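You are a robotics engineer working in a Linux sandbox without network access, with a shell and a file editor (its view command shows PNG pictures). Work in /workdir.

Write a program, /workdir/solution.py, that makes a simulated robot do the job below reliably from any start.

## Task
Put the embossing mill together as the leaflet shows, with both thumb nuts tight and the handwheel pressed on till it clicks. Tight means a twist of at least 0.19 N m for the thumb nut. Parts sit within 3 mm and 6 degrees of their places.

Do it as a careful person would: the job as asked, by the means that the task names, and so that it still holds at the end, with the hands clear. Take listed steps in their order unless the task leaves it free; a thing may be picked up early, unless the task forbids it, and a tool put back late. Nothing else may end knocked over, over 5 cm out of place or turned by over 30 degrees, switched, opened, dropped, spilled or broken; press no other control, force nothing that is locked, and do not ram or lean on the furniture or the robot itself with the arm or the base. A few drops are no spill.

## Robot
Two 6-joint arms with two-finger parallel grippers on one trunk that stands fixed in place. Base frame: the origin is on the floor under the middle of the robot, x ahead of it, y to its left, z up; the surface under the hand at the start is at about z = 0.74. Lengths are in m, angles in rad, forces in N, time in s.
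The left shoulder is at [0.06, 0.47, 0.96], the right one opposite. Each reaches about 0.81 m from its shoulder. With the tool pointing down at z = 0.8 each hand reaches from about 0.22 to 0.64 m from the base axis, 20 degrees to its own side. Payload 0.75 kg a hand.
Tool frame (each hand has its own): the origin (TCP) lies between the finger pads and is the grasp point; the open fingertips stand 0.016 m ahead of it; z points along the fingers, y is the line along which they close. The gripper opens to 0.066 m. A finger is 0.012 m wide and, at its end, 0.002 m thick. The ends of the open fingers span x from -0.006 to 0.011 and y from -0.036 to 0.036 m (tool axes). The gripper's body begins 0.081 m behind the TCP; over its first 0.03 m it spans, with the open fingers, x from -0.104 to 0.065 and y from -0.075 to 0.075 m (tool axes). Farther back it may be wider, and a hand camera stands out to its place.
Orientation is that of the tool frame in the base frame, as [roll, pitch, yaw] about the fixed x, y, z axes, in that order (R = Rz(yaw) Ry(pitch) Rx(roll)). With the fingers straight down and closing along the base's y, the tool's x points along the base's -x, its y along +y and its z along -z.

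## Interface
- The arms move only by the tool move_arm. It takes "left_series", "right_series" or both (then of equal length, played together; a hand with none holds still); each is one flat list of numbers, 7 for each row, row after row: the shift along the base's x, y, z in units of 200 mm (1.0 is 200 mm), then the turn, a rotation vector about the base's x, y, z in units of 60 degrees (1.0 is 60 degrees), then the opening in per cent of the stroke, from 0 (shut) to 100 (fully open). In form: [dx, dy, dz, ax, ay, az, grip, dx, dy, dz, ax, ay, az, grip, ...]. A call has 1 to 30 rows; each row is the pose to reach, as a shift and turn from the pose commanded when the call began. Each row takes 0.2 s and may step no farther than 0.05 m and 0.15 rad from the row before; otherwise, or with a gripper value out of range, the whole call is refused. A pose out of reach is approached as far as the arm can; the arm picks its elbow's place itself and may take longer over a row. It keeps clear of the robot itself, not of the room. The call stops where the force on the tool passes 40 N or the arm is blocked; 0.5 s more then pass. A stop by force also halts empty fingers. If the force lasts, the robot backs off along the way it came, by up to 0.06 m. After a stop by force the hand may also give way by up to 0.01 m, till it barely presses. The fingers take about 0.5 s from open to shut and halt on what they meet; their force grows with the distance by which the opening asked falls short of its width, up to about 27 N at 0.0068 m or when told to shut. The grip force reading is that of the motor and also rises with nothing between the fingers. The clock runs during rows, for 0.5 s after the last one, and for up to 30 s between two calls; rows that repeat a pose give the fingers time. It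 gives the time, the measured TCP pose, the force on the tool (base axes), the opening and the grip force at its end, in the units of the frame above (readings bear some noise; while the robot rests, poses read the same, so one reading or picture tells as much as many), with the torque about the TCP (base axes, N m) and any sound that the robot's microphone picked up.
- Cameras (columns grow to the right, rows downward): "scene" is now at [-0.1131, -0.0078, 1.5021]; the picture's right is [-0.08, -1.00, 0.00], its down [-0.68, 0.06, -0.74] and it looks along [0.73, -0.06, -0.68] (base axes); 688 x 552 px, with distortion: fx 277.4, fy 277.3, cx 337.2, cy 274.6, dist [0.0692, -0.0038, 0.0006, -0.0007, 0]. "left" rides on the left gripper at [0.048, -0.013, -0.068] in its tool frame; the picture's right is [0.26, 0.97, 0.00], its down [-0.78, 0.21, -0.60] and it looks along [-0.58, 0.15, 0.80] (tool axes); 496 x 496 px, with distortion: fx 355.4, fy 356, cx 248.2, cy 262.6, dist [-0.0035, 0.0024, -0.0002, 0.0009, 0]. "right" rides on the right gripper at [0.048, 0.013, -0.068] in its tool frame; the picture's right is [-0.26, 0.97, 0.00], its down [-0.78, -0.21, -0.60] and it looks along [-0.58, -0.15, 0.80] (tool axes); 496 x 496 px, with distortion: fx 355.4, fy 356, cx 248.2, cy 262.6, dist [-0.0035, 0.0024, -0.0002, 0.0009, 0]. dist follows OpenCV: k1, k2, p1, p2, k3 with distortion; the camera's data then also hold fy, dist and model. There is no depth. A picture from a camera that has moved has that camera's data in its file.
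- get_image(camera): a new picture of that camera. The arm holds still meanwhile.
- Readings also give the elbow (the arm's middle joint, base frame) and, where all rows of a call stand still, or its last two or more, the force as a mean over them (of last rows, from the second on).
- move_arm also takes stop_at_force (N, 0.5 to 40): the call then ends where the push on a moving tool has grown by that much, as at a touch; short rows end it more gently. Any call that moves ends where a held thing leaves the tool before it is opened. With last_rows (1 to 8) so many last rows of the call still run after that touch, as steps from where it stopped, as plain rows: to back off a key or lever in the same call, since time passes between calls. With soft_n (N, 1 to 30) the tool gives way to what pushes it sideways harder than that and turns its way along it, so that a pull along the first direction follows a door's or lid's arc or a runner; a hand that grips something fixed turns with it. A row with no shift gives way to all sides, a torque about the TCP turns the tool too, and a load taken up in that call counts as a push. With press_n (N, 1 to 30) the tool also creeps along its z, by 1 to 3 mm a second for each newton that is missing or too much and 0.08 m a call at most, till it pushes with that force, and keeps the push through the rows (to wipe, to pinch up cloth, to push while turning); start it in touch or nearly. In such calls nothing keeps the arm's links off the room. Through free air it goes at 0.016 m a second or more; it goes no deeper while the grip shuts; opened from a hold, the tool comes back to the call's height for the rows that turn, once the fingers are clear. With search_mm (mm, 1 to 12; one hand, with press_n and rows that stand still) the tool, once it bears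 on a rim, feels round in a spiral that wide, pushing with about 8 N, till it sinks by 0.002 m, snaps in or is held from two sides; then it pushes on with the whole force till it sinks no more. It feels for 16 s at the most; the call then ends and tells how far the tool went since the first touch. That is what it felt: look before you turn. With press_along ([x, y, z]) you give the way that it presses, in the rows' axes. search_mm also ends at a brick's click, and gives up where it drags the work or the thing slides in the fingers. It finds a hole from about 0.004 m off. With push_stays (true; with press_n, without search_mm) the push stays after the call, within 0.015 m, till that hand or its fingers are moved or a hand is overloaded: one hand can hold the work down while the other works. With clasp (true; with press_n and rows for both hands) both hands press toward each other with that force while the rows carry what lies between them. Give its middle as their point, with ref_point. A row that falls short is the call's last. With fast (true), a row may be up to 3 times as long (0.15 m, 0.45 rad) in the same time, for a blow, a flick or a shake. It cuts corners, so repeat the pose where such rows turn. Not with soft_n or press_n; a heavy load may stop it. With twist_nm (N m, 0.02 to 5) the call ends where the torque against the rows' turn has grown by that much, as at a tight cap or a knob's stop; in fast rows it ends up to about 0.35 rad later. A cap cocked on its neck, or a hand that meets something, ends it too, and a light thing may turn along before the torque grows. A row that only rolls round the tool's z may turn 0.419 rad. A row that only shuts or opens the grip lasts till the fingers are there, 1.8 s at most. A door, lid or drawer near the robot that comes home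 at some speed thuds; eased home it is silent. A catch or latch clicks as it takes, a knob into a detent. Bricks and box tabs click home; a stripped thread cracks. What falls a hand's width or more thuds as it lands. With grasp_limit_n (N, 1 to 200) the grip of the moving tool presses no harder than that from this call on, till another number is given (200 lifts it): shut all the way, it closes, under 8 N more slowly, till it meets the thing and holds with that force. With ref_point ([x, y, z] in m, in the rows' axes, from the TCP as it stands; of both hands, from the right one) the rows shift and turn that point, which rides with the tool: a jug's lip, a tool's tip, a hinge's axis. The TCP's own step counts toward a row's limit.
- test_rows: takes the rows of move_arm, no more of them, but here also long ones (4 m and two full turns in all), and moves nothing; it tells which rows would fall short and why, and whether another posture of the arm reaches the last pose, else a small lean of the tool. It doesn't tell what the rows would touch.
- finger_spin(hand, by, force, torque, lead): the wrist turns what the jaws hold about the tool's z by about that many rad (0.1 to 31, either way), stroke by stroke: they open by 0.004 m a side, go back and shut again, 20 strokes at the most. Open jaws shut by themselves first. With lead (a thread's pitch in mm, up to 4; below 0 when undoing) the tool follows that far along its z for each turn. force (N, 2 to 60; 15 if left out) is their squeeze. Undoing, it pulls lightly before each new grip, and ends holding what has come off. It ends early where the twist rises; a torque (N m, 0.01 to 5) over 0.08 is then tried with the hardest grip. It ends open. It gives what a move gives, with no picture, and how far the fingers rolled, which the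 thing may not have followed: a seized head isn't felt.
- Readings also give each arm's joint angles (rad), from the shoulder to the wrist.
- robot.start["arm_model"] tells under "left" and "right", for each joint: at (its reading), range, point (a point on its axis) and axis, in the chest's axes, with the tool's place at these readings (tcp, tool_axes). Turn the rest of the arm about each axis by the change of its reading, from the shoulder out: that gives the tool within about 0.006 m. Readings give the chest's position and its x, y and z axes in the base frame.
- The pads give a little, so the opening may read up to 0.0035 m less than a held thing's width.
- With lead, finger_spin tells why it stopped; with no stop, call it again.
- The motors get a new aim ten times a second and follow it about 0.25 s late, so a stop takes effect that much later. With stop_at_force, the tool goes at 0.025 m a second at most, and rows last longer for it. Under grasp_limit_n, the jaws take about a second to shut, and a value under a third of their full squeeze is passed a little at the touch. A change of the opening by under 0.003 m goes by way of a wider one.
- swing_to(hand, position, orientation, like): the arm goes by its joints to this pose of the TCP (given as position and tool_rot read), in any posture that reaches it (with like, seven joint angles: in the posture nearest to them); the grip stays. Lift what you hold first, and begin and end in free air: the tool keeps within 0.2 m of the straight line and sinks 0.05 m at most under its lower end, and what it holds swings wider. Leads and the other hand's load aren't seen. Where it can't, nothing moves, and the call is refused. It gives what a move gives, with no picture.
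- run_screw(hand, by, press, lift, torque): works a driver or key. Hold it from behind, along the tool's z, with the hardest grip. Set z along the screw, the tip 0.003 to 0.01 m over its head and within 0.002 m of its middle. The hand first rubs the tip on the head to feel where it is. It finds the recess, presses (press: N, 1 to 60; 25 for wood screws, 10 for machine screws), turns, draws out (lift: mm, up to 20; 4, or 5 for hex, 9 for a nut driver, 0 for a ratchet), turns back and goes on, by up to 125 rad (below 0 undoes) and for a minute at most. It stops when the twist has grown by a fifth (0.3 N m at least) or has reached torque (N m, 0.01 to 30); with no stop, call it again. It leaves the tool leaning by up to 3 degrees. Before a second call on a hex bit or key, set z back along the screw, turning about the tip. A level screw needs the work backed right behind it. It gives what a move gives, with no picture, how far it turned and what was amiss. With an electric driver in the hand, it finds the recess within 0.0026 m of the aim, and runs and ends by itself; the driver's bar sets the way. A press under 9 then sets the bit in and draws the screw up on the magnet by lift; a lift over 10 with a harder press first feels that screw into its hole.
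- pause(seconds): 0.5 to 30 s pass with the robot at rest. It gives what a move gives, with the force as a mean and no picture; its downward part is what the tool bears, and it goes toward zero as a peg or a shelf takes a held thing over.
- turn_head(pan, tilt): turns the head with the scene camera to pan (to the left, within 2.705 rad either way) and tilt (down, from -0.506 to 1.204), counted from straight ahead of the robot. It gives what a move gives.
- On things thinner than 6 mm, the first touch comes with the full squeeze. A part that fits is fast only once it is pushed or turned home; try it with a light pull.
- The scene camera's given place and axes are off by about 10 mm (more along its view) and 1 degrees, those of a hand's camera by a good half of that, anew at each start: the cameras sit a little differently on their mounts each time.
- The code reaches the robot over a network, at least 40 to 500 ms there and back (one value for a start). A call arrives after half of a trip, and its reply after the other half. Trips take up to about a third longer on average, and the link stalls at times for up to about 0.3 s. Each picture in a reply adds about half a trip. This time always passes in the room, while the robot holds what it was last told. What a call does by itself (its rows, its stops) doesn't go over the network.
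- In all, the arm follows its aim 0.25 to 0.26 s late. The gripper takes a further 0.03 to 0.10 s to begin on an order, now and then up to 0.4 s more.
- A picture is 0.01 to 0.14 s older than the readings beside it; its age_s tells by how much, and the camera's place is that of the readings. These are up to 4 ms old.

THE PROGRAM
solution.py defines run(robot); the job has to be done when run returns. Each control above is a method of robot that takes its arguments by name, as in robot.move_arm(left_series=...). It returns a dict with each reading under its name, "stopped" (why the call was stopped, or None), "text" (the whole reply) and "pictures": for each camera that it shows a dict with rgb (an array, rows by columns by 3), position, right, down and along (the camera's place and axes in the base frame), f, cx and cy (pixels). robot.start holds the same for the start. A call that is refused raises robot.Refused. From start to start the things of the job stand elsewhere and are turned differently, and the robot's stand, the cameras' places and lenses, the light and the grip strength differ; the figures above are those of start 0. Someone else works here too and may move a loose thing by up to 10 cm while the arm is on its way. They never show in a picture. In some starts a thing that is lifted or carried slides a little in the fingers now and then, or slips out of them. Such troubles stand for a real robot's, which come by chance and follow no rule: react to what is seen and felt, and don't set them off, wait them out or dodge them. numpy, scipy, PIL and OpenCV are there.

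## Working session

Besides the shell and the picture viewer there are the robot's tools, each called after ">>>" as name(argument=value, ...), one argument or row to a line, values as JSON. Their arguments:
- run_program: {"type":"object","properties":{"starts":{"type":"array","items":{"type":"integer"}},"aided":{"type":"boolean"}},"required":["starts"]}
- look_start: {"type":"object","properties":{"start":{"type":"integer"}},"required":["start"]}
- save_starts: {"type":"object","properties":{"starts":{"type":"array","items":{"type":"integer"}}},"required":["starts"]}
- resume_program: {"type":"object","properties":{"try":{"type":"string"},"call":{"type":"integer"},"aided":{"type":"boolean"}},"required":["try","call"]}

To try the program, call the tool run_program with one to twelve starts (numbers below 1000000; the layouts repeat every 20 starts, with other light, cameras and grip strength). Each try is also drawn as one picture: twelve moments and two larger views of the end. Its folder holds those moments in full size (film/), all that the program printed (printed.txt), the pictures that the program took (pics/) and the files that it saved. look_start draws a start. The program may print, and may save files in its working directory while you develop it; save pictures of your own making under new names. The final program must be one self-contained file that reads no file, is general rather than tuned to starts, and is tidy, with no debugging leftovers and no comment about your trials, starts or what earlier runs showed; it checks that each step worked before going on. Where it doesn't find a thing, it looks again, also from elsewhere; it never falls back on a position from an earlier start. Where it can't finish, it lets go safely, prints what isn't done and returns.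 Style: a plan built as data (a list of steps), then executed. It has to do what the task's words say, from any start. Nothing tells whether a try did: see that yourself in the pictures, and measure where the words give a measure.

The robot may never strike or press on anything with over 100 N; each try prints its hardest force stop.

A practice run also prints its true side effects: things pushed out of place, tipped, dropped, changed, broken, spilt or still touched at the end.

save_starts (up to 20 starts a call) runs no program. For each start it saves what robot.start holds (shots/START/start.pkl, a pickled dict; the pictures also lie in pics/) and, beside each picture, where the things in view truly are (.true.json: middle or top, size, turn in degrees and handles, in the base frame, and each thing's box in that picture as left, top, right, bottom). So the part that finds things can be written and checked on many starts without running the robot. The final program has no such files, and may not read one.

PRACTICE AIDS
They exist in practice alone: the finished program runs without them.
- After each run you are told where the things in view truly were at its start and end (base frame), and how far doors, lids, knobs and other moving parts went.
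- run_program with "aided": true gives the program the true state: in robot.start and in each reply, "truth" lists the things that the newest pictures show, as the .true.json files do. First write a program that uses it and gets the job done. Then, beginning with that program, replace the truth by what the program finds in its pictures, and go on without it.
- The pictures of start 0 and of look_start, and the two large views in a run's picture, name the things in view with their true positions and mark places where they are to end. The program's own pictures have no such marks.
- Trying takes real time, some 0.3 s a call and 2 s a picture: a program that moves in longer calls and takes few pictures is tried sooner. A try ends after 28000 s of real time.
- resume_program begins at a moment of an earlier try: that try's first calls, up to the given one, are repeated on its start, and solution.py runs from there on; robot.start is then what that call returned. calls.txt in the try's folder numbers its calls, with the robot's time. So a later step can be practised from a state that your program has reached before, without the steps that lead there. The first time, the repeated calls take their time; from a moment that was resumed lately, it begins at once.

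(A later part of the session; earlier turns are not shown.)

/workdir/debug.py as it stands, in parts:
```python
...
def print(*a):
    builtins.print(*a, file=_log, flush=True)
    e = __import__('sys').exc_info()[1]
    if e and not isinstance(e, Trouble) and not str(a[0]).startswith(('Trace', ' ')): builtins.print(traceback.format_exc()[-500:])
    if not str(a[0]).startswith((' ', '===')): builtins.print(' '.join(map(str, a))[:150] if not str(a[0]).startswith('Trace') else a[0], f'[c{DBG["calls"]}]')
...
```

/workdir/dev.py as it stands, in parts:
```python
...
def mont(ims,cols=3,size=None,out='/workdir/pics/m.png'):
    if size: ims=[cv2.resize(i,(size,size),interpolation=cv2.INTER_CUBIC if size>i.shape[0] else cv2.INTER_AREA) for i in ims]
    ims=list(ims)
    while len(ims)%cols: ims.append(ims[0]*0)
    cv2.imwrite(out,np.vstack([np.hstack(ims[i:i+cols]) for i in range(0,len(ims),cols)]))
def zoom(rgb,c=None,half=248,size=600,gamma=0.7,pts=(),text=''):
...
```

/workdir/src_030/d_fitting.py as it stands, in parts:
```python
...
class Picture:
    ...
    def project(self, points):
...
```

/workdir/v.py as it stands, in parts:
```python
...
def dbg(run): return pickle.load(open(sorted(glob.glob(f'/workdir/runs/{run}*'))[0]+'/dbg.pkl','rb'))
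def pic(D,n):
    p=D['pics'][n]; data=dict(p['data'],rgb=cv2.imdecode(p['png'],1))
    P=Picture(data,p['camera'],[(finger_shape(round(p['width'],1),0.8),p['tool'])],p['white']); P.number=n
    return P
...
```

>>> run_program(
  starts=[0,1,2,3,4,5,6,7],
  aided=true,
)

```text
start 0: the program ran to its end; ended at 1063 s after 525 calls; force stops 0; side effects: em bearing was dropped, not set down; em bar was dropped, not set down; em lower was dropped, not set down; em bar was dropped, not set down; em bearing was dropped, not set down; em upper was dropped, not set down; picture: runs/034_start0/film.png
truly, at the start (base frame, m): mill frame middle [0.528, -0.072, 0.797], turned -82.0 degrees; rubber roller middle [0.676, 0.172, 0.764], turned -180.0 degrees; brass roller middle [0.606, 0.161, 0.764], turned -180.0 degrees; bronze bearing middle [0.495, -0.225, 0.762], turned -90.0 degrees; pressure block middle [0.495, -0.34, 0.76], turned -90.0 degrees; clamp bar middle [0.58, -0.23, 0.758], turned -90.0 degrees; feed table middle [0.509, 0.226, 0.758], turned -90.0 degrees; bronze bearing middle [0.495, -0.282, 0.762], turned -90.0 degrees; pressure block middle [0.495, -0.397, 0.76], turned -90.0 degrees; clamp bar middle [0.58, -0.285, 0.758], turned -90.0 degrees; feed table middle [0.509, 0.116, 0.758], turned -90.0 degrees; thumb nut middle [0.665, -0.232, 0.755], turned 90.0 degrees; thumb nut middle [0.665, -0.294, 0.755], turned 90.0 degrees; handwheel middle [0.619, -0.381, 0.774], turned 0.0 degrees; bearing board middle [0.58, -0.31, 0.749], turned -90.0 degrees; roller board middle [0.584, 0.171, 0.747], turned -90.0 degrees
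truly, at the end (base frame, m): mill frame middle [0.333, -0.013, 0.797], turned -58.0 degrees; rubber roller middle [0.689, -0.084, 0.756], turned -65.0 degrees; brass roller middle [0.609, 0.16, 0.764], turned -179.0 degrees; bronze bearing middle [0.476, -0.205, 0.762], turned -69.0 degrees; pressure block middle [0.484, -0.277, 0.76], turned -85.0 degrees; clamp bar middle [0.569, -0.215, 0.756], turned -78.0 degrees; feed table middle [0.418, 0.076, 0.751], turned -173.0 degrees; bronze bearing middle [0.437, -0.073, 0.755], turned 107.0 degrees; pressure block middle [0.464, -0.398, 0.76], turned -89.0 degrees; clamp bar middle [0.579, -0.288, 0.758], turned -91.0 degrees; feed table middle [0.495, 0.099, 0.758], turned -59.0 degrees; thumb nut middle [0.679, -0.228, 0.76], turned 107.0 degrees; thumb nut middle [0.591, -0.248, 0.756], turned 58.0 degrees; handwheel middle [0.617, -0.426, 0.759], turned 83.0 degrees; bearing board middle [0.577, -0.312, 0.749], turned -90.0 degrees; roller board middle [0.587, 0.17, 0.747], turned -89.0 degrees
The mill is put together. [c525]
END 525 calls, 114 pictures, 1162 s real, 69 s cpu [c525]

start 1: the program ran to its end; ended at 976 s after 457 calls; force stops 0; side effects: em bearing was dropped, not set down; em lower was dropped, not set down; em upper was dropped, not set down; em bar was dropped, not set down; em bearing was dropped, not set down; picture: runs/034_start1/film.png
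truly, at the start (base frame, m): mill frame middle [0.552, -0.041, 0.797], turned -93.0 degrees; rubber roller middle [0.672, 0.2, 0.764], turned 180.0 degrees; brass roller middle [0.602, 0.19, 0.764], turned 180.0 degrees; bronze bearing middle [0.495, -0.225, 0.762], turned -90.0 degrees; pressure block middle [0.495, -0.34, 0.76], turned -90.0 degrees; clamp bar middle [0.58, -0.23, 0.758], turned -90.0 degrees; feed table middle [0.505, 0.255, 0.758], turned -90.0 degrees; bronze bearing middle [0.495, -0.282, 0.762], turned -90.0 degrees; pressure block middle [0.495, -0.397, 0.76], turned -90.0 degrees; clamp bar middle [0.58, -0.285, 0.758], turned -90.0 degrees; feed table middle [0.505, 0.145, 0.758], turned -90.0 degrees; thumb nut middle [0.665, -0.232, 0.755], turned 90.0 degrees; thumb nut middle [0.665, -0.294, 0.755], turned 90.0 degrees; handwheel middle [0.619, -0.381, 0.774], turned 0.0 degrees; bearing board middle [0.58, -0.31, 0.749], turned -90.0 degrees; roller board middle [0.58, 0.2, 0.747], turned -90.0 degrees
truly, at the end (base frame, m): mill frame middle [0.312, -0.029, 0.797], turned -75.0 degrees; rubber roller middle [0.64, 0.195, 0.764], turned -1.0 degrees; brass roller middle [0.601, 0.194, 0.764], turned -180.0 degrees; bronze bearing middle [0.435, -0.121, 0.754], turned -8.0 degrees; pressure block middle [0.493, -0.34, 0.76], turned -90.0 degrees; clamp bar middle [0.588, -0.232, 0.756], turned -90.0 degrees; feed table middle [0.416, 0.07, 0.748], turned -122.0 degrees; bronze bearing middle [0.486, -0.284, 0.762], turned -90.0 degrees; pressure block middle [0.553, -0.385, 0.76], turned -88.0 degrees; clamp bar middle [0.569, -0.287, 0.756], turned -87.0 degrees; feed table middle [0.478, 0.119, 0.758], turned -23.0 degrees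; thumb nut middle [0.631, -0.215, 0.755], turned 38.0 degrees; thumb nut middle [0.724, -0.264, 0.752], turned 105.0 degrees; handwheel middle [0.613, -0.345, 0.761], turned -103.0 degrees; bearing board middle [0.579, -0.31, 0.749], turned -90.0 degrees; roller board middle [0.579, 0.202, 0.747], turned -90.0 degrees
The mill is put together. [c457]
END 457 calls, 101 pictures, 1069 s real, 55 s cpu [c457]

start 2: the program ran to its end; ended at 986 s after 537 calls; force stops 0; side effects: em bar was dropped, not set down; em bearing was dropped, not set down; em lower was dropped, not set down; em bar was dropped, not set down; em bearing was dropped, not set down; em upper was dropped, not set down; picture: runs/034_start2/film.png
truly, at the start (base frame, m): mill frame middle [0.521, -0.054, 0.797], turned -86.0 degrees; rubber roller middle [0.672, 0.2, 0.764], turned 180.0 degrees; brass roller middle [0.602, 0.19, 0.764], turned 180.0 degrees; bronze bearing middle [0.495, -0.225, 0.762], turned -90.0 degrees; pressure block middle [0.495, -0.34, 0.76], turned -90.0 degrees; clamp bar middle [0.58, -0.23, 0.758], turned -90.0 degrees; feed table middle [0.505, 0.255, 0.758], turned -90.0 degrees; bronze bearing middle [0.495, -0.282, 0.762], turned -90.0 degrees; pressure block middle [0.495, -0.397, 0.76], turned -90.0 degrees; clamp bar middle [0.58, -0.285, 0.758], turned -90.0 degrees; feed table middle [0.505, 0.145, 0.758], turned -90.0 degrees; thumb nut middle [0.665, -0.232, 0.755], turned 90.0 degrees; thumb nut middle [0.665, -0.294, 0.755], turned 90.0 degrees; handwheel middle [0.619, -0.381, 0.774], turned 0.0 degrees; bearing board middle [0.58, -0.31, 0.749], turned -90.0 degrees
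truly, at the end (base frame, m): mill frame middle [0.324, -0.012, 0.797], turned -63.0 degrees; rubber roller middle [0.582, 0.115, 0.764], turned 137.0 degrees; brass roller middle [0.457, 0.035, 0.756], turned 32.0 degrees; bronze bearing middle [0.49, -0.227, 0.762], turned -89.0 degrees; pressure block middle [0.409, -0.109, 0.752], turned -85.0 degrees; clamp bar middle [0.588, -0.231, 0.756], turned -90.0 degrees; feed table middle [0.499, 0.257, 0.758], turned -90.0 degrees; bronze bearing middle [0.41, -0.17, 0.75], turned 65.0 degrees; pressure block middle [0.487, -0.398, 0.76], turned -89.0 degrees; clamp bar middle [0.516, -0.309, 0.752], turned -102.0 degrees; feed table middle [0.465, 0.117, 0.756], turned -60.0 degrees; thumb nut middle [0.371, -0.205, 0.747], turned 1.0 degrees; thumb nut middle [0.41, -0.129, 0.747], turned -122.0 degrees; handwheel middle [0.617, -0.429, 0.761], turned 84.0 degrees; bearing board middle [0.578, -0.311, 0.749], turned -90.0 degrees; roller board middle [0.577, 0.201, 0.747], turned -90.0 degrees
The mill is put together. [c537]
END 537 calls, 122 pictures, 1115 s real, 69 s cpu [c537]

start 3: the program ran to its end; ended at 954 s after 517 calls; force stops 0; side effects: em bearing was dropped, not set down; em upper was dropped, not set down; em lower was dropped, not set down; picture: runs/034_start3/film.png
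truly, at the start (base frame, m): mill frame middle [0.584, -0.071, 0.797], turned -80.0 degrees; rubber roller middle [0.672, 0.2, 0.764], turned 180.0 degrees; brass roller middle [0.602, 0.19, 0.764], turned 180.0 degrees; bronze bearing middle [0.502, -0.224, 0.762], turned -90.0 degrees; pressure block middle [0.502, -0.339, 0.76], turned -90.0 degrees; clamp bar middle [0.587, -0.229, 0.758], turned -90.0 degrees; feed table middle [0.505, 0.255, 0.758], turned -90.0 degrees; bronze bearing middle [0.502, -0.281, 0.762], turned -90.0 degrees; pressure block middle [0.502, -0.396, 0.76], turned -90.0 degrees; clamp bar middle [0.587, -0.284, 0.758], turned -90.0 degrees; feed table middle [0.505, 0.145, 0.758], turned -90.0 degrees; thumb nut middle [0.672, -0.231, 0.755], turned 90.0 degrees; thumb nut middle [0.672, -0.293, 0.755], turned 90.0 degrees; handwheel middle [0.626, -0.38, 0.774], turned 0.0 degrees; roller board middle [0.58, 0.2, 0.747], turned -90.0 degrees; bearing board middle [0.587, -0.309, 0.749], turned -90.0 degrees
truly, at the end (base frame, m): mill frame middle [0.309, -0.008, 0.797], turned -50.0 degrees; rubber roller middle [0.668, 0.205, 0.764], turned -180.0 degrees; brass roller middle [0.449, 0.01, 0.756], turned -119.0 degrees; bronze bearing middle [0.497, -0.226, 0.762], turned -90.0 degrees; pressure block middle [0.426, 0.222, 0.752], turned -122.0 degrees; clamp bar middle [0.461, -0.139, 0.744], turned -171.0 degrees; feed table middle [0.41, 0.096, 0.744], turned -68.0 degrees; bronze bearing middle [0.52, -0.285, 0.762], turned -88.0 degrees; pressure block middle [0.495, -0.398, 0.76], turned -90.0 degrees; clamp bar middle [0.529, -0.154, 0.744], turned -30.0 degrees; feed table middle [0.483, 0.238, 0.758], turned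 -111.0 degrees; thumb nut middle [0.541, -0.212, 0.76], turned 88.0 degrees; thumb nut middle [0.579, -0.274, 0.755], turned 69.0 degrees; handwheel middle [0.494, -0.156, 0.754], turned -43.0 degrees; bearing board middle [0.586, -0.308, 0.749], turned -90.0 degrees; roller board middle [0.576, 0.202, 0.747], turned -90.0 degrees
The mill is put together. [c517]
END 517 calls, 109 pictures, 1066 s real, 69 s cpu [c517]

start 4: the program ran to its end; ended at 1072 s after 531 calls; force stops 0; side effects: em bearing was dropped, not set down; em bearing was dropped, not set down; em bar was dropped, not set down; em lower was dropped, not set down; picture: runs/034_start4/film.png
truly, at the start (base frame, m): mill frame middle [0.527, -0.056, 0.797], turned -117.0 degrees; rubber roller middle [0.675, 0.235, 0.764], turned 178.0 degrees; brass roller middle [0.605, 0.227, 0.764], turned 178.0 degrees; bronze bearing middle [0.495, -0.225, 0.762], turned -90.0 degrees; pressure block middle [0.495, -0.34, 0.76], turned -90.0 degrees; clamp bar middle [0.58, -0.23, 0.758], turned -90.0 degrees; feed table middle [0.51, 0.295, 0.758], turned -92.0 degrees; bronze bearing middle [0.495, -0.282, 0.762], turned -90.0 degrees; pressure block middle [0.495, -0.397, 0.76], turned -90.0 degrees; clamp bar middle [0.58, -0.285, 0.758], turned -90.0 degrees; feed table middle [0.506, 0.186, 0.758], turned -92.0 degrees; thumb nut middle [0.665, -0.232, 0.755], turned 90.0 degrees; thumb nut middle [0.665, -0.294, 0.755], turned 90.0 degrees; handwheel middle [0.619, -0.381, 0.774], turned 0.0 degrees; bearing board middle [0.58, -0.31, 0.749], turned -90.0 degrees; roller board middle [0.583, 0.238, 0.747], turned -92.0 degrees
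truly, at the end (base frame, m): mill frame middle [0.316, -0.011, 0.797], turned -67.0 degrees; rubber roller middle [0.644, 0.257, 0.764], turned 9.0 degrees; brass roller middle [0.355, -0.005, 0.808], turned 166.0 degrees; bronze bearing middle [0.463, -0.232, 0.762], turned -90.0 degrees; pressure block middle [0.605, -0.054, 0.75], turned 98.0 degrees; clamp bar middle [0.58, -0.23, 0.758], turned -90.0 degrees; feed table middle [0.509, 0.299, 0.758], turned -92.0 degrees; bronze bearing middle [0.478, -0.282, 0.762], turned -91.0 degrees; pressure block middle [0.494, -0.396, 0.76], turned -90.0 degrees; clamp bar middle [0.562, -0.232, 0.766], turned -66.0 degrees; feed table middle [0.502, 0.186, 0.758], turned -93.0 degrees; thumb nut middle [0.63, -0.144, 0.747], turned -145.0 degrees; thumb nut middle [0.467, -0.192, 0.76], turned 71.0 degrees; handwheel middle [0.571, -0.281, 0.774], turned 5.0 degrees; bearing board middle [0.58, -0.31, 0.749], turned -90.0 degrees; roller board middle [0.583, 0.239, 0.747], turned -92.0 degrees
The mill is put together. [c531]
END 531 calls, 119 pictures, 1159 s real, 61 s cpu [c531]

start 5: the program ran to its end; ended at 1190 s after 563 calls; force stops 0; side effects: em bearing was dropped, not set down; em bar was dropped, not set down; em bearing was dropped, not set down; em bar was dropped, not set down; em upper was dropped, not set down; em lower was dropped, not set down; picture: runs/034_start5/film.png
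truly, at the start (base frame, m): mill frame middle [0.544, -0.046, 0.797], turned -72.0 degrees; rubber roller middle [0.672, 0.2, 0.764], turned 180.0 degrees; brass roller middle [0.602, 0.19, 0.764], turned 180.0 degrees; bronze bearing middle [0.497, -0.225, 0.762], turned -89.0 degrees; pressure block middle [0.498, -0.34, 0.76], turned -89.0 degrees; clamp bar middle [0.582, -0.229, 0.758], turned -89.0 degrees; feed table middle [0.505, 0.255, 0.758], turned -90.0 degrees; bronze bearing middle [0.498, -0.282, 0.762], turned -89.0 degrees; pressure block middle [0.499, -0.397, 0.76], turned -89.0 degrees; clamp bar middle [0.583, -0.284, 0.758], turned -89.0 degrees; feed table middle [0.505, 0.145, 0.758], turned -90.0 degrees; thumb nut middle [0.667, -0.229, 0.755], turned 91.0 degrees; thumb nut middle [0.668, -0.291, 0.755], turned 91.0 degrees; handwheel middle [0.623, -0.38, 0.774], turned 1.0 degrees; bearing board middle [0.583, -0.309, 0.749], turned -89.0 degrees; roller board middle [0.58, 0.2, 0.747], turned -90.0 degrees
truly, at the end (base frame, m): mill frame middle [0.326, -0.011, 0.797], turned -61.0 degrees; rubber roller middle [0.669, 0.202, 0.764], turned -180.0 degrees; brass roller middle [0.565, 0.21, 0.764], turned 4.0 degrees; bronze bearing middle [0.493, -0.226, 0.762], turned -90.0 degrees; pressure block middle [0.495, -0.342, 0.76], turned -89.0 degrees; clamp bar middle [0.465, -0.102, 0.744], turned -7.0 degrees; feed table middle [0.441, 0.259, 0.751], turned -90.0 degrees; bronze bearing middle [0.491, -0.284, 0.762], turned -92.0 degrees; pressure block middle [0.496, -0.399, 0.76], turned -90.0 degrees; clamp bar middle [0.577, -0.285, 0.758], turned -89.0 degrees; feed table middle [0.439, 0.076, 0.75], turned -79.0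 degrees; thumb nut middle [0.65, -0.196, 0.755], turned -44.0 degrees; thumb nut middle [0.331, -0.109, 0.752], turned 37.0 degrees; handwheel middle [0.594, -0.336, 0.759], turned -74.0 degrees; bearing board middle [0.58, -0.31, 0.749], turned -90.0 degrees; roller board middle [0.577, 0.201, 0.747], turned -90.0 degrees
The mill is put together. [c563]
END 563 calls, 122 pictures, 1222 s real, 70 s cpu [c563]

start 6: the program ran to its end; ended at 970 s after 533 calls; force stops 0; side effects: em bearing was dropped, not set down; em bar was dropped, not set down; em upper was dropped, not set down; em bar was dropped, not set down; picture: runs/034_start6/film.png
truly, at the start (base frame, m): mill frame middle [0.586, -0.079, 0.797], turned -94.0 degrees; rubber roller middle [0.672, 0.2, 0.764], turned 180.0 degrees; brass roller middle [0.602, 0.19, 0.764], turned 180.0 degrees; bronze bearing middle [0.495, -0.225, 0.762], turned -90.0 degrees; pressure block middle [0.495, -0.34, 0.76], turned -90.0 degrees; clamp bar middle [0.58, -0.23, 0.758], turned -90.0 degrees; feed table middle [0.505, 0.255, 0.758], turned -90.0 degrees; bronze bearing middle [0.495, -0.282, 0.762], turned -90.0 degrees; pressure block middle [0.495, -0.397, 0.76], turned -90.0 degrees; clamp bar middle [0.58, -0.285, 0.758], turned -90.0 degrees; feed table middle [0.505, 0.145, 0.758], turned -90.0 degrees; thumb nut middle [0.665, -0.232, 0.755], turned 90.0 degrees; thumb nut middle [0.665, -0.294, 0.755], turned 90.0 degrees; handwheel middle [0.619, -0.381, 0.774], turned 0.0 degrees; bearing board middle [0.58, -0.31, 0.749], turned -90.0 degrees; roller board middle [0.58, 0.2, 0.747], turned -90.0 degrees
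truly, at the end (base frame, m): mill frame middle [0.328, -0.016, 0.797], turned -60.0 degrees; rubber roller middle [0.478, -0.129, 0.756], turned 71.0 degrees; brass roller middle [0.541, 0.157, 0.764], turned 176.0 degrees; bronze bearing middle [0.486, -0.227, 0.762], turned -91.0 degrees; pressure block middle [0.485, -0.344, 0.76], turned -90.0 degrees; clamp bar middle [0.501, -0.166, 0.744], turned -90.0 degrees; feed table middle [0.47, 0.229, 0.757], turned -105.0 degrees; bronze bearing middle [0.315, -0.134, 0.75], turned -131.0 degrees; pressure block middle [0.49, -0.398, 0.76], turned -90.0 degrees; clamp bar middle [0.564, -0.26, 0.756], turned -102.0 degrees; feed table middle [0.462, 0.105, 0.755], turned -31.0 degrees; thumb nut middle [0.407, -0.146, 0.747], turned -23.0 degrees; thumb nut middle [0.621, -0.297, 0.755], turned 110.0 degrees; handwheel middle [0.907, -0.34, 0.766], turned -31.0 degrees; bearing board middle [0.577, -0.311, 0.749], turned -90.0 degrees; roller board middle [0.576, 0.202, 0.747], turned -90.0 degrees
The mill is put together. [c533]
END 533 calls, 114 pictures, 1058 s real, 62 s cpu [c533]

start 7: the program ran to its end; ended at 1151 s after 520 calls; force stops 0; side effects: em bar was dropped, not set down; em bearing was dropped, not set down; em bearing was dropped, not set down; em upper was dropped, not set down; picture: runs/034_start7/film.png
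truly, at the start (base frame, m): mill frame middle [0.554, -0.04, 0.797], turned -77.0 degrees; rubber roller middle [0.672, 0.2, 0.764], turned 180.0 degrees; brass roller middle [0.602, 0.19, 0.764], turned 180.0 degrees; bronze bearing middle [0.495, -0.225, 0.762], turned -90.0 degrees; pressure block middle [0.495, -0.34, 0.76], turned -90.0 degrees; clamp bar middle [0.58, -0.23, 0.758], turned -90.0 degrees; feed table middle [0.505, 0.255, 0.758], turned -90.0 degrees; bronze bearing middle [0.495, -0.282, 0.762], turned -90.0 degrees; pressure block middle [0.495, -0.397, 0.76], turned -90.0 degrees; clamp bar middle [0.58, -0.285, 0.758], turned -90.0 degrees; feed table middle [0.505, 0.145, 0.758], turned -90.0 degrees; thumb nut middle [0.665, -0.232, 0.755], turned 90.0 degrees; thumb nut middle [0.665, -0.294, 0.755], turned 90.0 degrees; handwheel middle [0.619, -0.381, 0.774], turned 0.0 degrees; bearing board middle [0.58, -0.31, 0.749], turned -90.0 degrees; roller board middle [0.58, 0.2, 0.747], turned -90.0 degrees
truly, at the end (base frame, m): mill frame middle [0.326, -0.018, 0.797], turned -69.0 degrees; rubber roller middle [0.676, 0.198, 0.764], turned 0.0 degrees; brass roller middle [0.637, 0.192, 0.764], turned 179.0 degrees; bronze bearing middle [0.433, -0.197, 0.75], turned 83.0 degrees; pressure block middle [0.474, -0.303, 0.76], turned -46.0 degrees; clamp bar middle [0.548, -0.224, 0.758], turned -94.0 degrees; feed table middle [0.507, 0.254, 0.758], turned -91.0 degrees; bronze bearing middle [0.485, -0.163, 0.75], turned 78.0 degrees; pressure block middle [0.491, -0.399, 0.76], turned -89.0 degrees; clamp bar middle [0.527, -0.31, 0.752], turned -105.0 degrees; feed table middle [0.407, 0.101, 0.744], turned -48.0 degrees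; thumb nut middle [0.639, -0.221, 0.76], turned 60.0 degrees; thumb nut middle [0.461, -0.198, 0.76], turned 59.0 degrees; handwheel middle [0.62, -0.429, 0.761], turned 67.0 degrees; bearing board middle [0.578, -0.311, 0.749], turned -90.0 degrees; roller board middle [0.584, 0.199, 0.747], turned -90.0 degrees
The mill is put together. [c520]
END 520 calls, 108 pictures, 1166 s real, 63 s cpu [c520]
```

```bash
cd /workdir; cat > t11.py <<'EOF'
from v import *
def drops():
    for s in range(8):
        D=dbg(f'034_start{s}')
        for i,d in enumerate(D['drops']): yield s,i,D,d
if __name__=='__main__':
    by={}
    for s,i,D,d in drops():
        t=d['true']; by.setdefault(d['kind'],[]).append(f"{s}.{i}:"+('none' if not t else f"t{t['tilt']}/f{t['foot_top_z'][0]*1000-740:.0f}/p{len(d['pics'])}"))
    for k,v in by.items(): print(k,' '.join(v))
    want=sys.argv[1].split(',') if len(sys.argv)>1 else []
    ims=[]
    for s,i,D,d in drops():
        if d['true'] and len(d['pics'])>1 and (f'{s}.{i}' in want or any(w in d['kind'] for w in want) and d['true']['tilt']>3):
            P=pic(D,d['pics'][1]); ims.append(zoom(P.rgb,P.project(d['middle']),70,200,0.7,text=f"{s}.{i} t{d['true']['tilt']}"))
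    if ims: mont(ims,8)
EOF
python3 t11.py bearing,block,nut,wheel,bar,table,roller; grep -h trouble runs/034*/log.txt | cut -c1-110 | sort | uniq -c
```

```text
feed table 0.0:t0/f14/p4 0.1:t13/f0/p4 1.0:t0/f14/p4 1.1:t8/f0/p4 2.0:t0/f14/p4 2.1:t11/f5/p4 3.0:t0/f0/p4 3.1:t0/f14/p4 4.0:t0/f14/p4 4.1:t0/f14/p4 5.0:t11/f6/p4 5.1:t14/f0/p4 6.0:t11/f4/p4 6.1:t11/f7/p4 7.0:t0/f14/p4 7.1:t0/f0/p4
clamp bar 0.2:t7/f8/p4 0.3:t0/f14/p4 1.2:t7/f8/p4 2.2:t0/f8/p4 2.3:t7/f8/p4 3.2:t0/f0/p4 3.3:t0/f0/p4 4.2:t0/f22/p4 5.2:t0/f0/p4 5.3:t0/f14/p4 6.2:t8/f8/p4 6.3:t0/f0/p4 7.2:t27/f8/p4
bronze bearing 0.4:t0/f8/p4 0.5:t90/f0/p4 1.3:t0/f0/p4 1.4:t0/f8/p4 2.4:t90/f0/p4 2.5:t0/f8/p4 3.4:t0/f8/p4 4.3:t0/f8/p4 4.4:t0/f8/p4 5.4:t0/f8/p4 5.5:t0/f8/p4 6.4:t90/f0/p4 6.5:t0/f8/p4 7.3:t90/f0/p4 7.4:t90/f0/p4
pressure block 0.6:t0/f8/p4 0.7:t0/f8/p4 1.5:t0/f8/p4 2.6:t0/f8/p4 2.7:t0/f0/p4 3.5:t180/f0/p4 3.6:t0/f8/p4 4.5:t0/f8/p4 4.6:t90/f0/p4 5.6:t0/f8/p4 5.7:t0/f8/p4 6.6:t0/f8/p4 6.7:t0/f8/p4 7.5:t0/f8/p4 7.6:t0/f8/p4
thumb nut 0.8:t7/f7/p4 0.9:t90/f3/p4 1.6:t90/f-5/p4 1.7:t180/f8/p4 2.8:t0/f0/p4 2.9:t0/f0/p4 3.7:t0/f8/p4 3.8:t90/f3/p4 4.7:t90/f3/p4 4.8:t180/f0/p4 5.8:t90/f-5/p4 5.9:t180/f8/p4 6.8:t180/f8/p4 6.9:t0/f0/p4 7.7:t90/f3/p4 7.8:t90/f3/p4
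handwheel 0.10:t180/f8/p4 1.8:t9/f4/p4 2.10:t162/f1/p4 3.9:t0/f3/p4 4.9:t90/f8/p4 5.10:t0/f8/p4 6.10:t90/f-6/p4 7.9:t161/f-1/p4
brass roller 0.11:t90/f5/p4 1.9:t90/f5/p4 2.11:t90/f-3/p4 3.10:t90/f-2/p4 4.10:t102/f33/p4 5.11:t90/f2/p4 6.11:t90/f1/p4 7.10:t85/f0/p4
rubber roller 0.12:t90/f-4/p4 1.10:t90/f4/p4 2.12:t90/f5/p4 3.11:t90/f5/p4 4.11:t90/f4/p4 5.12:t90/f2/p4 6.12:t90/f-2/p4
      1  trouble the left hand bears on something
      3  trouble the right arm was stopped: stopped in row 7 (right hand): the held thing left the tool; the commanded
```

View /workdir/pics/m.png

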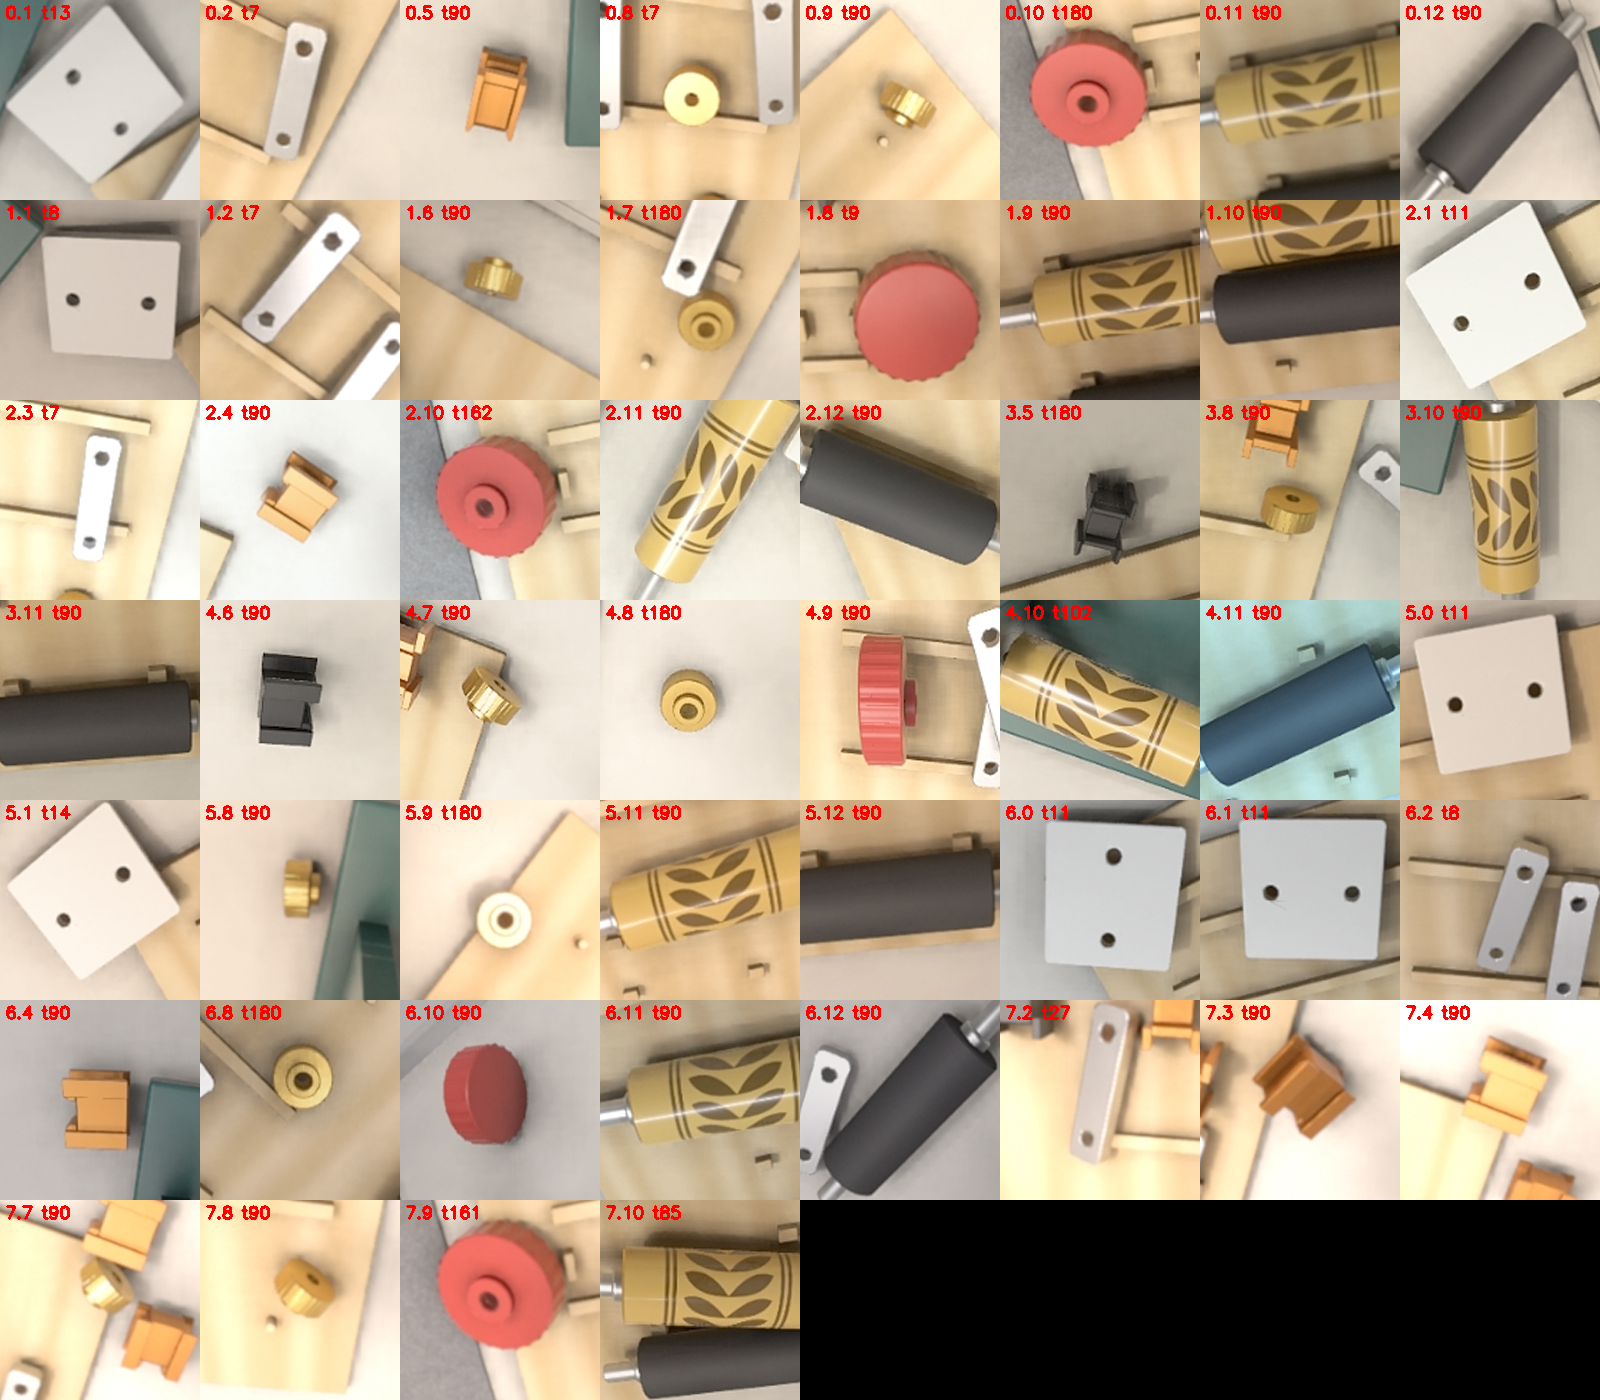

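```bash
cd /workdir && wc -l src/*.py && cat src/a_geometry.py src/b_solids.py
```

```text
   92 src/a_geometry.py
  134 src/b_solids.py
  207 src/c_models.py
  217 src/d_fitting.py
  119 src/e_finding.py
  256 src/f_arm.py
  112 src/g_planning.py
  236 src/h_job.py
  514 src/i_skills.py
   88 src/j_plan.py
 1975 total
"""Puts the embossing mill together with two arms and their hand cameras.

All lengths are in mm, poses are 4x4 matrices.  Parts are found by fitting small
solid models to the edges in the pictures; every move near a part is steered by
such a fit.
"""
from collections import Counter
from dataclasses import dataclass, field, replace
from functools import cache
from itertools import combinations

import cv2
import numpy as np
from scipy.optimize import least_squares
from scipy.spatial.transform import Rotation

# ---------------------------------------------------------------- geometry

EX, EY, EZ = np.eye(3)


def unit(v):
    v = np.asarray(v, float)
    return v / (np.linalg.norm(v, axis=-1, keepdims=True) + 1e-12)


def rotation(vector):
    return Rotation.from_rotvec(vector).as_matrix()


def rotvec(matrix):
    return Rotation.from_matrix(matrix[:3, :3]).as_rotvec()


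def pose(position=(0, 0, 0), axes=np.eye(3)):
    T = np.eye(4)
    T[:3, :3], T[:3, 3] = axes, position
    return T


def shift(x=0.0, y=0.0, z=0.0):
    return pose((x, y, z))


def turn(axis, degrees):
    return pose(axes=rotation(np.radians(degrees) * np.asarray(axis, float)))


def inv(T):
    return pose(-T[:3, :3].T @ T[:3, 3], T[:3, :3].T)


def apply(T, points):
    return np.asarray(points, float) @ T[:3, :3].T + T[:3, 3]


def nudged(T, twist):
    """T shifted by twist[:3] and turned about its own origin by twist[3:]."""
    return pose(T[:3, 3] + twist[:3], rotation(twist[3:]) @ T[:3, :3])


def difference(A, B):
    """The twist that takes B to A."""
    return np.r_[A[:3, 3] - B[:3, 3], rotvec(A[:3, :3] @ B[:3, :3].T)]


def angle(a, b):
    return float(np.degrees(np.arccos(np.clip(unit(a) @ unit(b), -1, 1))))


def heading(T):
    return float(np.degrees(np.arctan2(T[1, 0], T[0, 0])))


def wrapped(degrees, period=360.0):
    return (degrees + period / 2) % period - period / 2


def spread(mm, degrees, axes=np.eye(3)):
    """Covariance of a twist, from standard deviations along and about the given axes."""
    sd = np.r_[np.broadcast_to(mm, 3), np.radians(np.broadcast_to(degrees, 3))]
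    B = np.kron(np.eye(2), axes[:3, :3]) * sd
    return B @ B.T


def carried(cov, origin, point):
    """Covariance of a twist about origin, as a twist about another point."""
    A = np.eye(6)
    A[:3, 3:] = np.cross(np.eye(3), np.asarray(point) - origin).T
    return A @ cov @ A.T


# ---------------------------------------------------------------- solid models

class Shape:
    """A union of convex solids, with points along its edges."""

    SIDES = 18

    def __init__(self, spacing=1.5):
        self.spacing = spacing
        self.solids, self.stuff, self.corners = [], [], []
        self.edges, self.cones = [], []

    def _solid(self, low, high, stuff):
        low, high = np.array(low, float), np.array(high, float)
        points = np.r_[low, high]
        faces = [low, high] + [np.array([low[i - 1], low[i], high[i], high[i - 1]]) for i in range(len(low))]
        planes = []
        for face in faces:
            middle = face.mean(0)
            normal = unit(np.cross(face - middle, np.roll(face, -1, 0) - middle).sum(0))
            normal *= np.sign(normal @ (middle - points.mean(0)))
            planes.append(np.r_[normal, (points @ normal).max()])
        self.solids.append(np.array(planes + [planes[0]] * (self.SIDES + 2 - len(planes))))
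        self.stuff.append(stuff)
        self.corners.append(points)

    def line(self, a, b):
        a, b = np.array(a, float), np.array(b, float)
        count = max(1, round(np.linalg.norm(b - a) / self.spacing - 0.3))
        along = (np.arange(count)[:, None] + 0.8) / (count + 0.6)
        self.edges.append(np.c_[a + along * (b - a), np.tile(unit(b - a), (count, 1)), np.zeros(count)])

    def circle(self, centre, axis, radius, mark=False):
        """A round edge; a mark is one that needs no crease in the solids, like the rim of a hole."""
        count = max(10, round(2 * np.pi * radius / self.spacing))
        out = self._ring(axis, count)
        self.edges.append(np.c_[np.array(centre) + radius * out, np.cross(axis, out), np.full(count, mark)])

    @staticmethod
    def _ring(axis, count):
        u = np.roll(axis, 1)
        phase = np.arange(count)[:, None] * 2 * np.pi / count
        return np.cos(phase) * u + np.sin(phase) * np.cross(axis, u)

    def loft(self, low, high, stuff, edges=True):
        self._solid(low, high, stuff)
        for i in range(len(low) if edges else 0):
            self.line(low[i - 1], low[i])
            self.line(high[i - 1], high[i])
            self.line(low[i], high[i])

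    def box(self, x, y, z, stuff, top=None, edges=True):
        """A box over the given spans; top gives other x and y spans for its upper face."""
        def face(x, y, z):
            return [(x[0], y[0], z), (x[1], y[0], z), (x[1], y[1], z), (x[0], y[1], z)]
        self.loft(face(x, y, z[0]), face(*(top or (x, y)), z[1]), stuff, edges)

    def lathe(self, origin, axis, profile, stuff):
        """A turned body; the profile lists (place along the axis, radius)."""
        ring = self._ring(axis, self.SIDES)
        for (s0, r0), (s1, r1) in zip(profile, profile[1:]):
            if s0 != s1:
                a, b = origin + s0 * axis, origin + s1 * axis
                self._solid(a + r0 * ring, b + r1 * ring, stuff)
                self.cones.append((a, b, r0, r1))
        for s, r in profile:
            self.circle(origin + s * axis, axis, r)

    def done(self):
        self.planes = np.array(self.solids, np.float32)
        self.stuff = np.array(self.stuff)
        self.middles = np.array([(c.min(0) + c.max(0)) / 2 for c in self.corners])
        self.radii = np.array([np.linalg.norm(c - m, axis=1).max() for c, m in zip(self.corners, self.middles)])
        self.edges = np.concatenate(self.edges or [np.zeros((0, 7))])
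        return self

    def carrying(self, bodies):
        """This shape with other (shape, pose) pairs on it, which hide its edges and add none."""
        s = Shape()
        s.edges, s.cones = [self.edges], self.cones
        for shape, T in [(self, np.eye(4))] + bodies:
            for corners, stuff in zip(shape.corners, shape.stuff):
                s._solid(*np.split(apply(T, corners), 2), stuff)
        return s.done()

    def outline(self, eye):
        """Edge points, their tangents and marks, with the outlines of round solids seen from eye."""
        found = [self.edges]
        for a, b, r0, r1 in self.cones:
            length, axis = np.linalg.norm(b - a), unit(b - a)
            height = (eye - a) @ axis
            across = eye - a - height * axis
            cos = np.clip((r0 + (r1 - r0) * height / length) / (np.linalg.norm(across) + 1e-9), -1, 1)
            count = max(1, round(length / self.spacing - 0.3))
            along = (np.arange(count)[:, None] + 0.8) / (count + 0.6)
            for side in (-1, 1):
                out = cos * unit(across) + side * np.sqrt(1 - cos * cos) * np.cross(axis, unit(across))
                start, end = a + r0 * out, b + r1 * out
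                found.append(np.c_[start + along * (end - start), np.tile(unit(end - start), (count, 1)),
                                   np.zeros(count)])
        found = np.concatenate(found)
        return found[:, :3], found[:, 3:6], found[:, 6] > 0

    def cast(self, eye, rays):
        """For unit rays from eye: distance, stuff and surface normal of the first hit."""
        distance, stuff, normal = np.full(len(rays), np.inf), np.zeros(len(rays), int), np.zeros((len(rays), 3))
        to = self.middles - eye
        ray, solid = np.nonzero((to * to).sum(1) - (rays @ to.T) ** 2 < self.radii ** 2)
        planes = self.planes[solid]
        rate = np.einsum('npk,nk->np', planes[..., :3], rays[ray].astype(np.float32)) + 1e-12
        t = (self.planes[..., 3] - self.planes[..., :3] @ eye.astype(np.float32))[solid] / rate
        entering = np.where(rate < 0, t, -np.inf)
        enter = entering.max(1, initial=-np.inf)
        hit = np.nonzero((enter > 0) & (enter < np.where(rate > 0, t, np.inf).min(1, initial=np.inf)))[0]
        hit = hit[np.argsort(-enter[hit])]
        distance[ray[hit]], stuff[ray[hit]] = enter[hit], self.stuff[solid[hit]]
        normal[ray[hit]] = planes[hit, entering[hit].argmax(1), :3]
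        return distance, stuff, normal

    def depth(self, points):
        """How far points lie inside the shape; outside it is negative."""
        return (self.planes[..., 3, None] - self.planes[..., :3] @ points.T.astype(np.float32)).min(1).max(0)


def cast(bodies, eye, rays):
    """The first hits among (shape, pose) pairs."""
    distance, stuff, normal = np.full(len(rays), np.inf), np.zeros(len(rays), int), np.zeros((len(rays), 3))
    for shape, T in bodies:
        d, s, n = shape.cast(apply(inv(T), eye), rays @ T[:3, :3])
        nearer = d < distance
        distance[nearer], stuff[nearer], normal[nearer] = d[nearer], s[nearer], n[nearer] @ T[:3, :3].T
    return distance, stuff, normal
```

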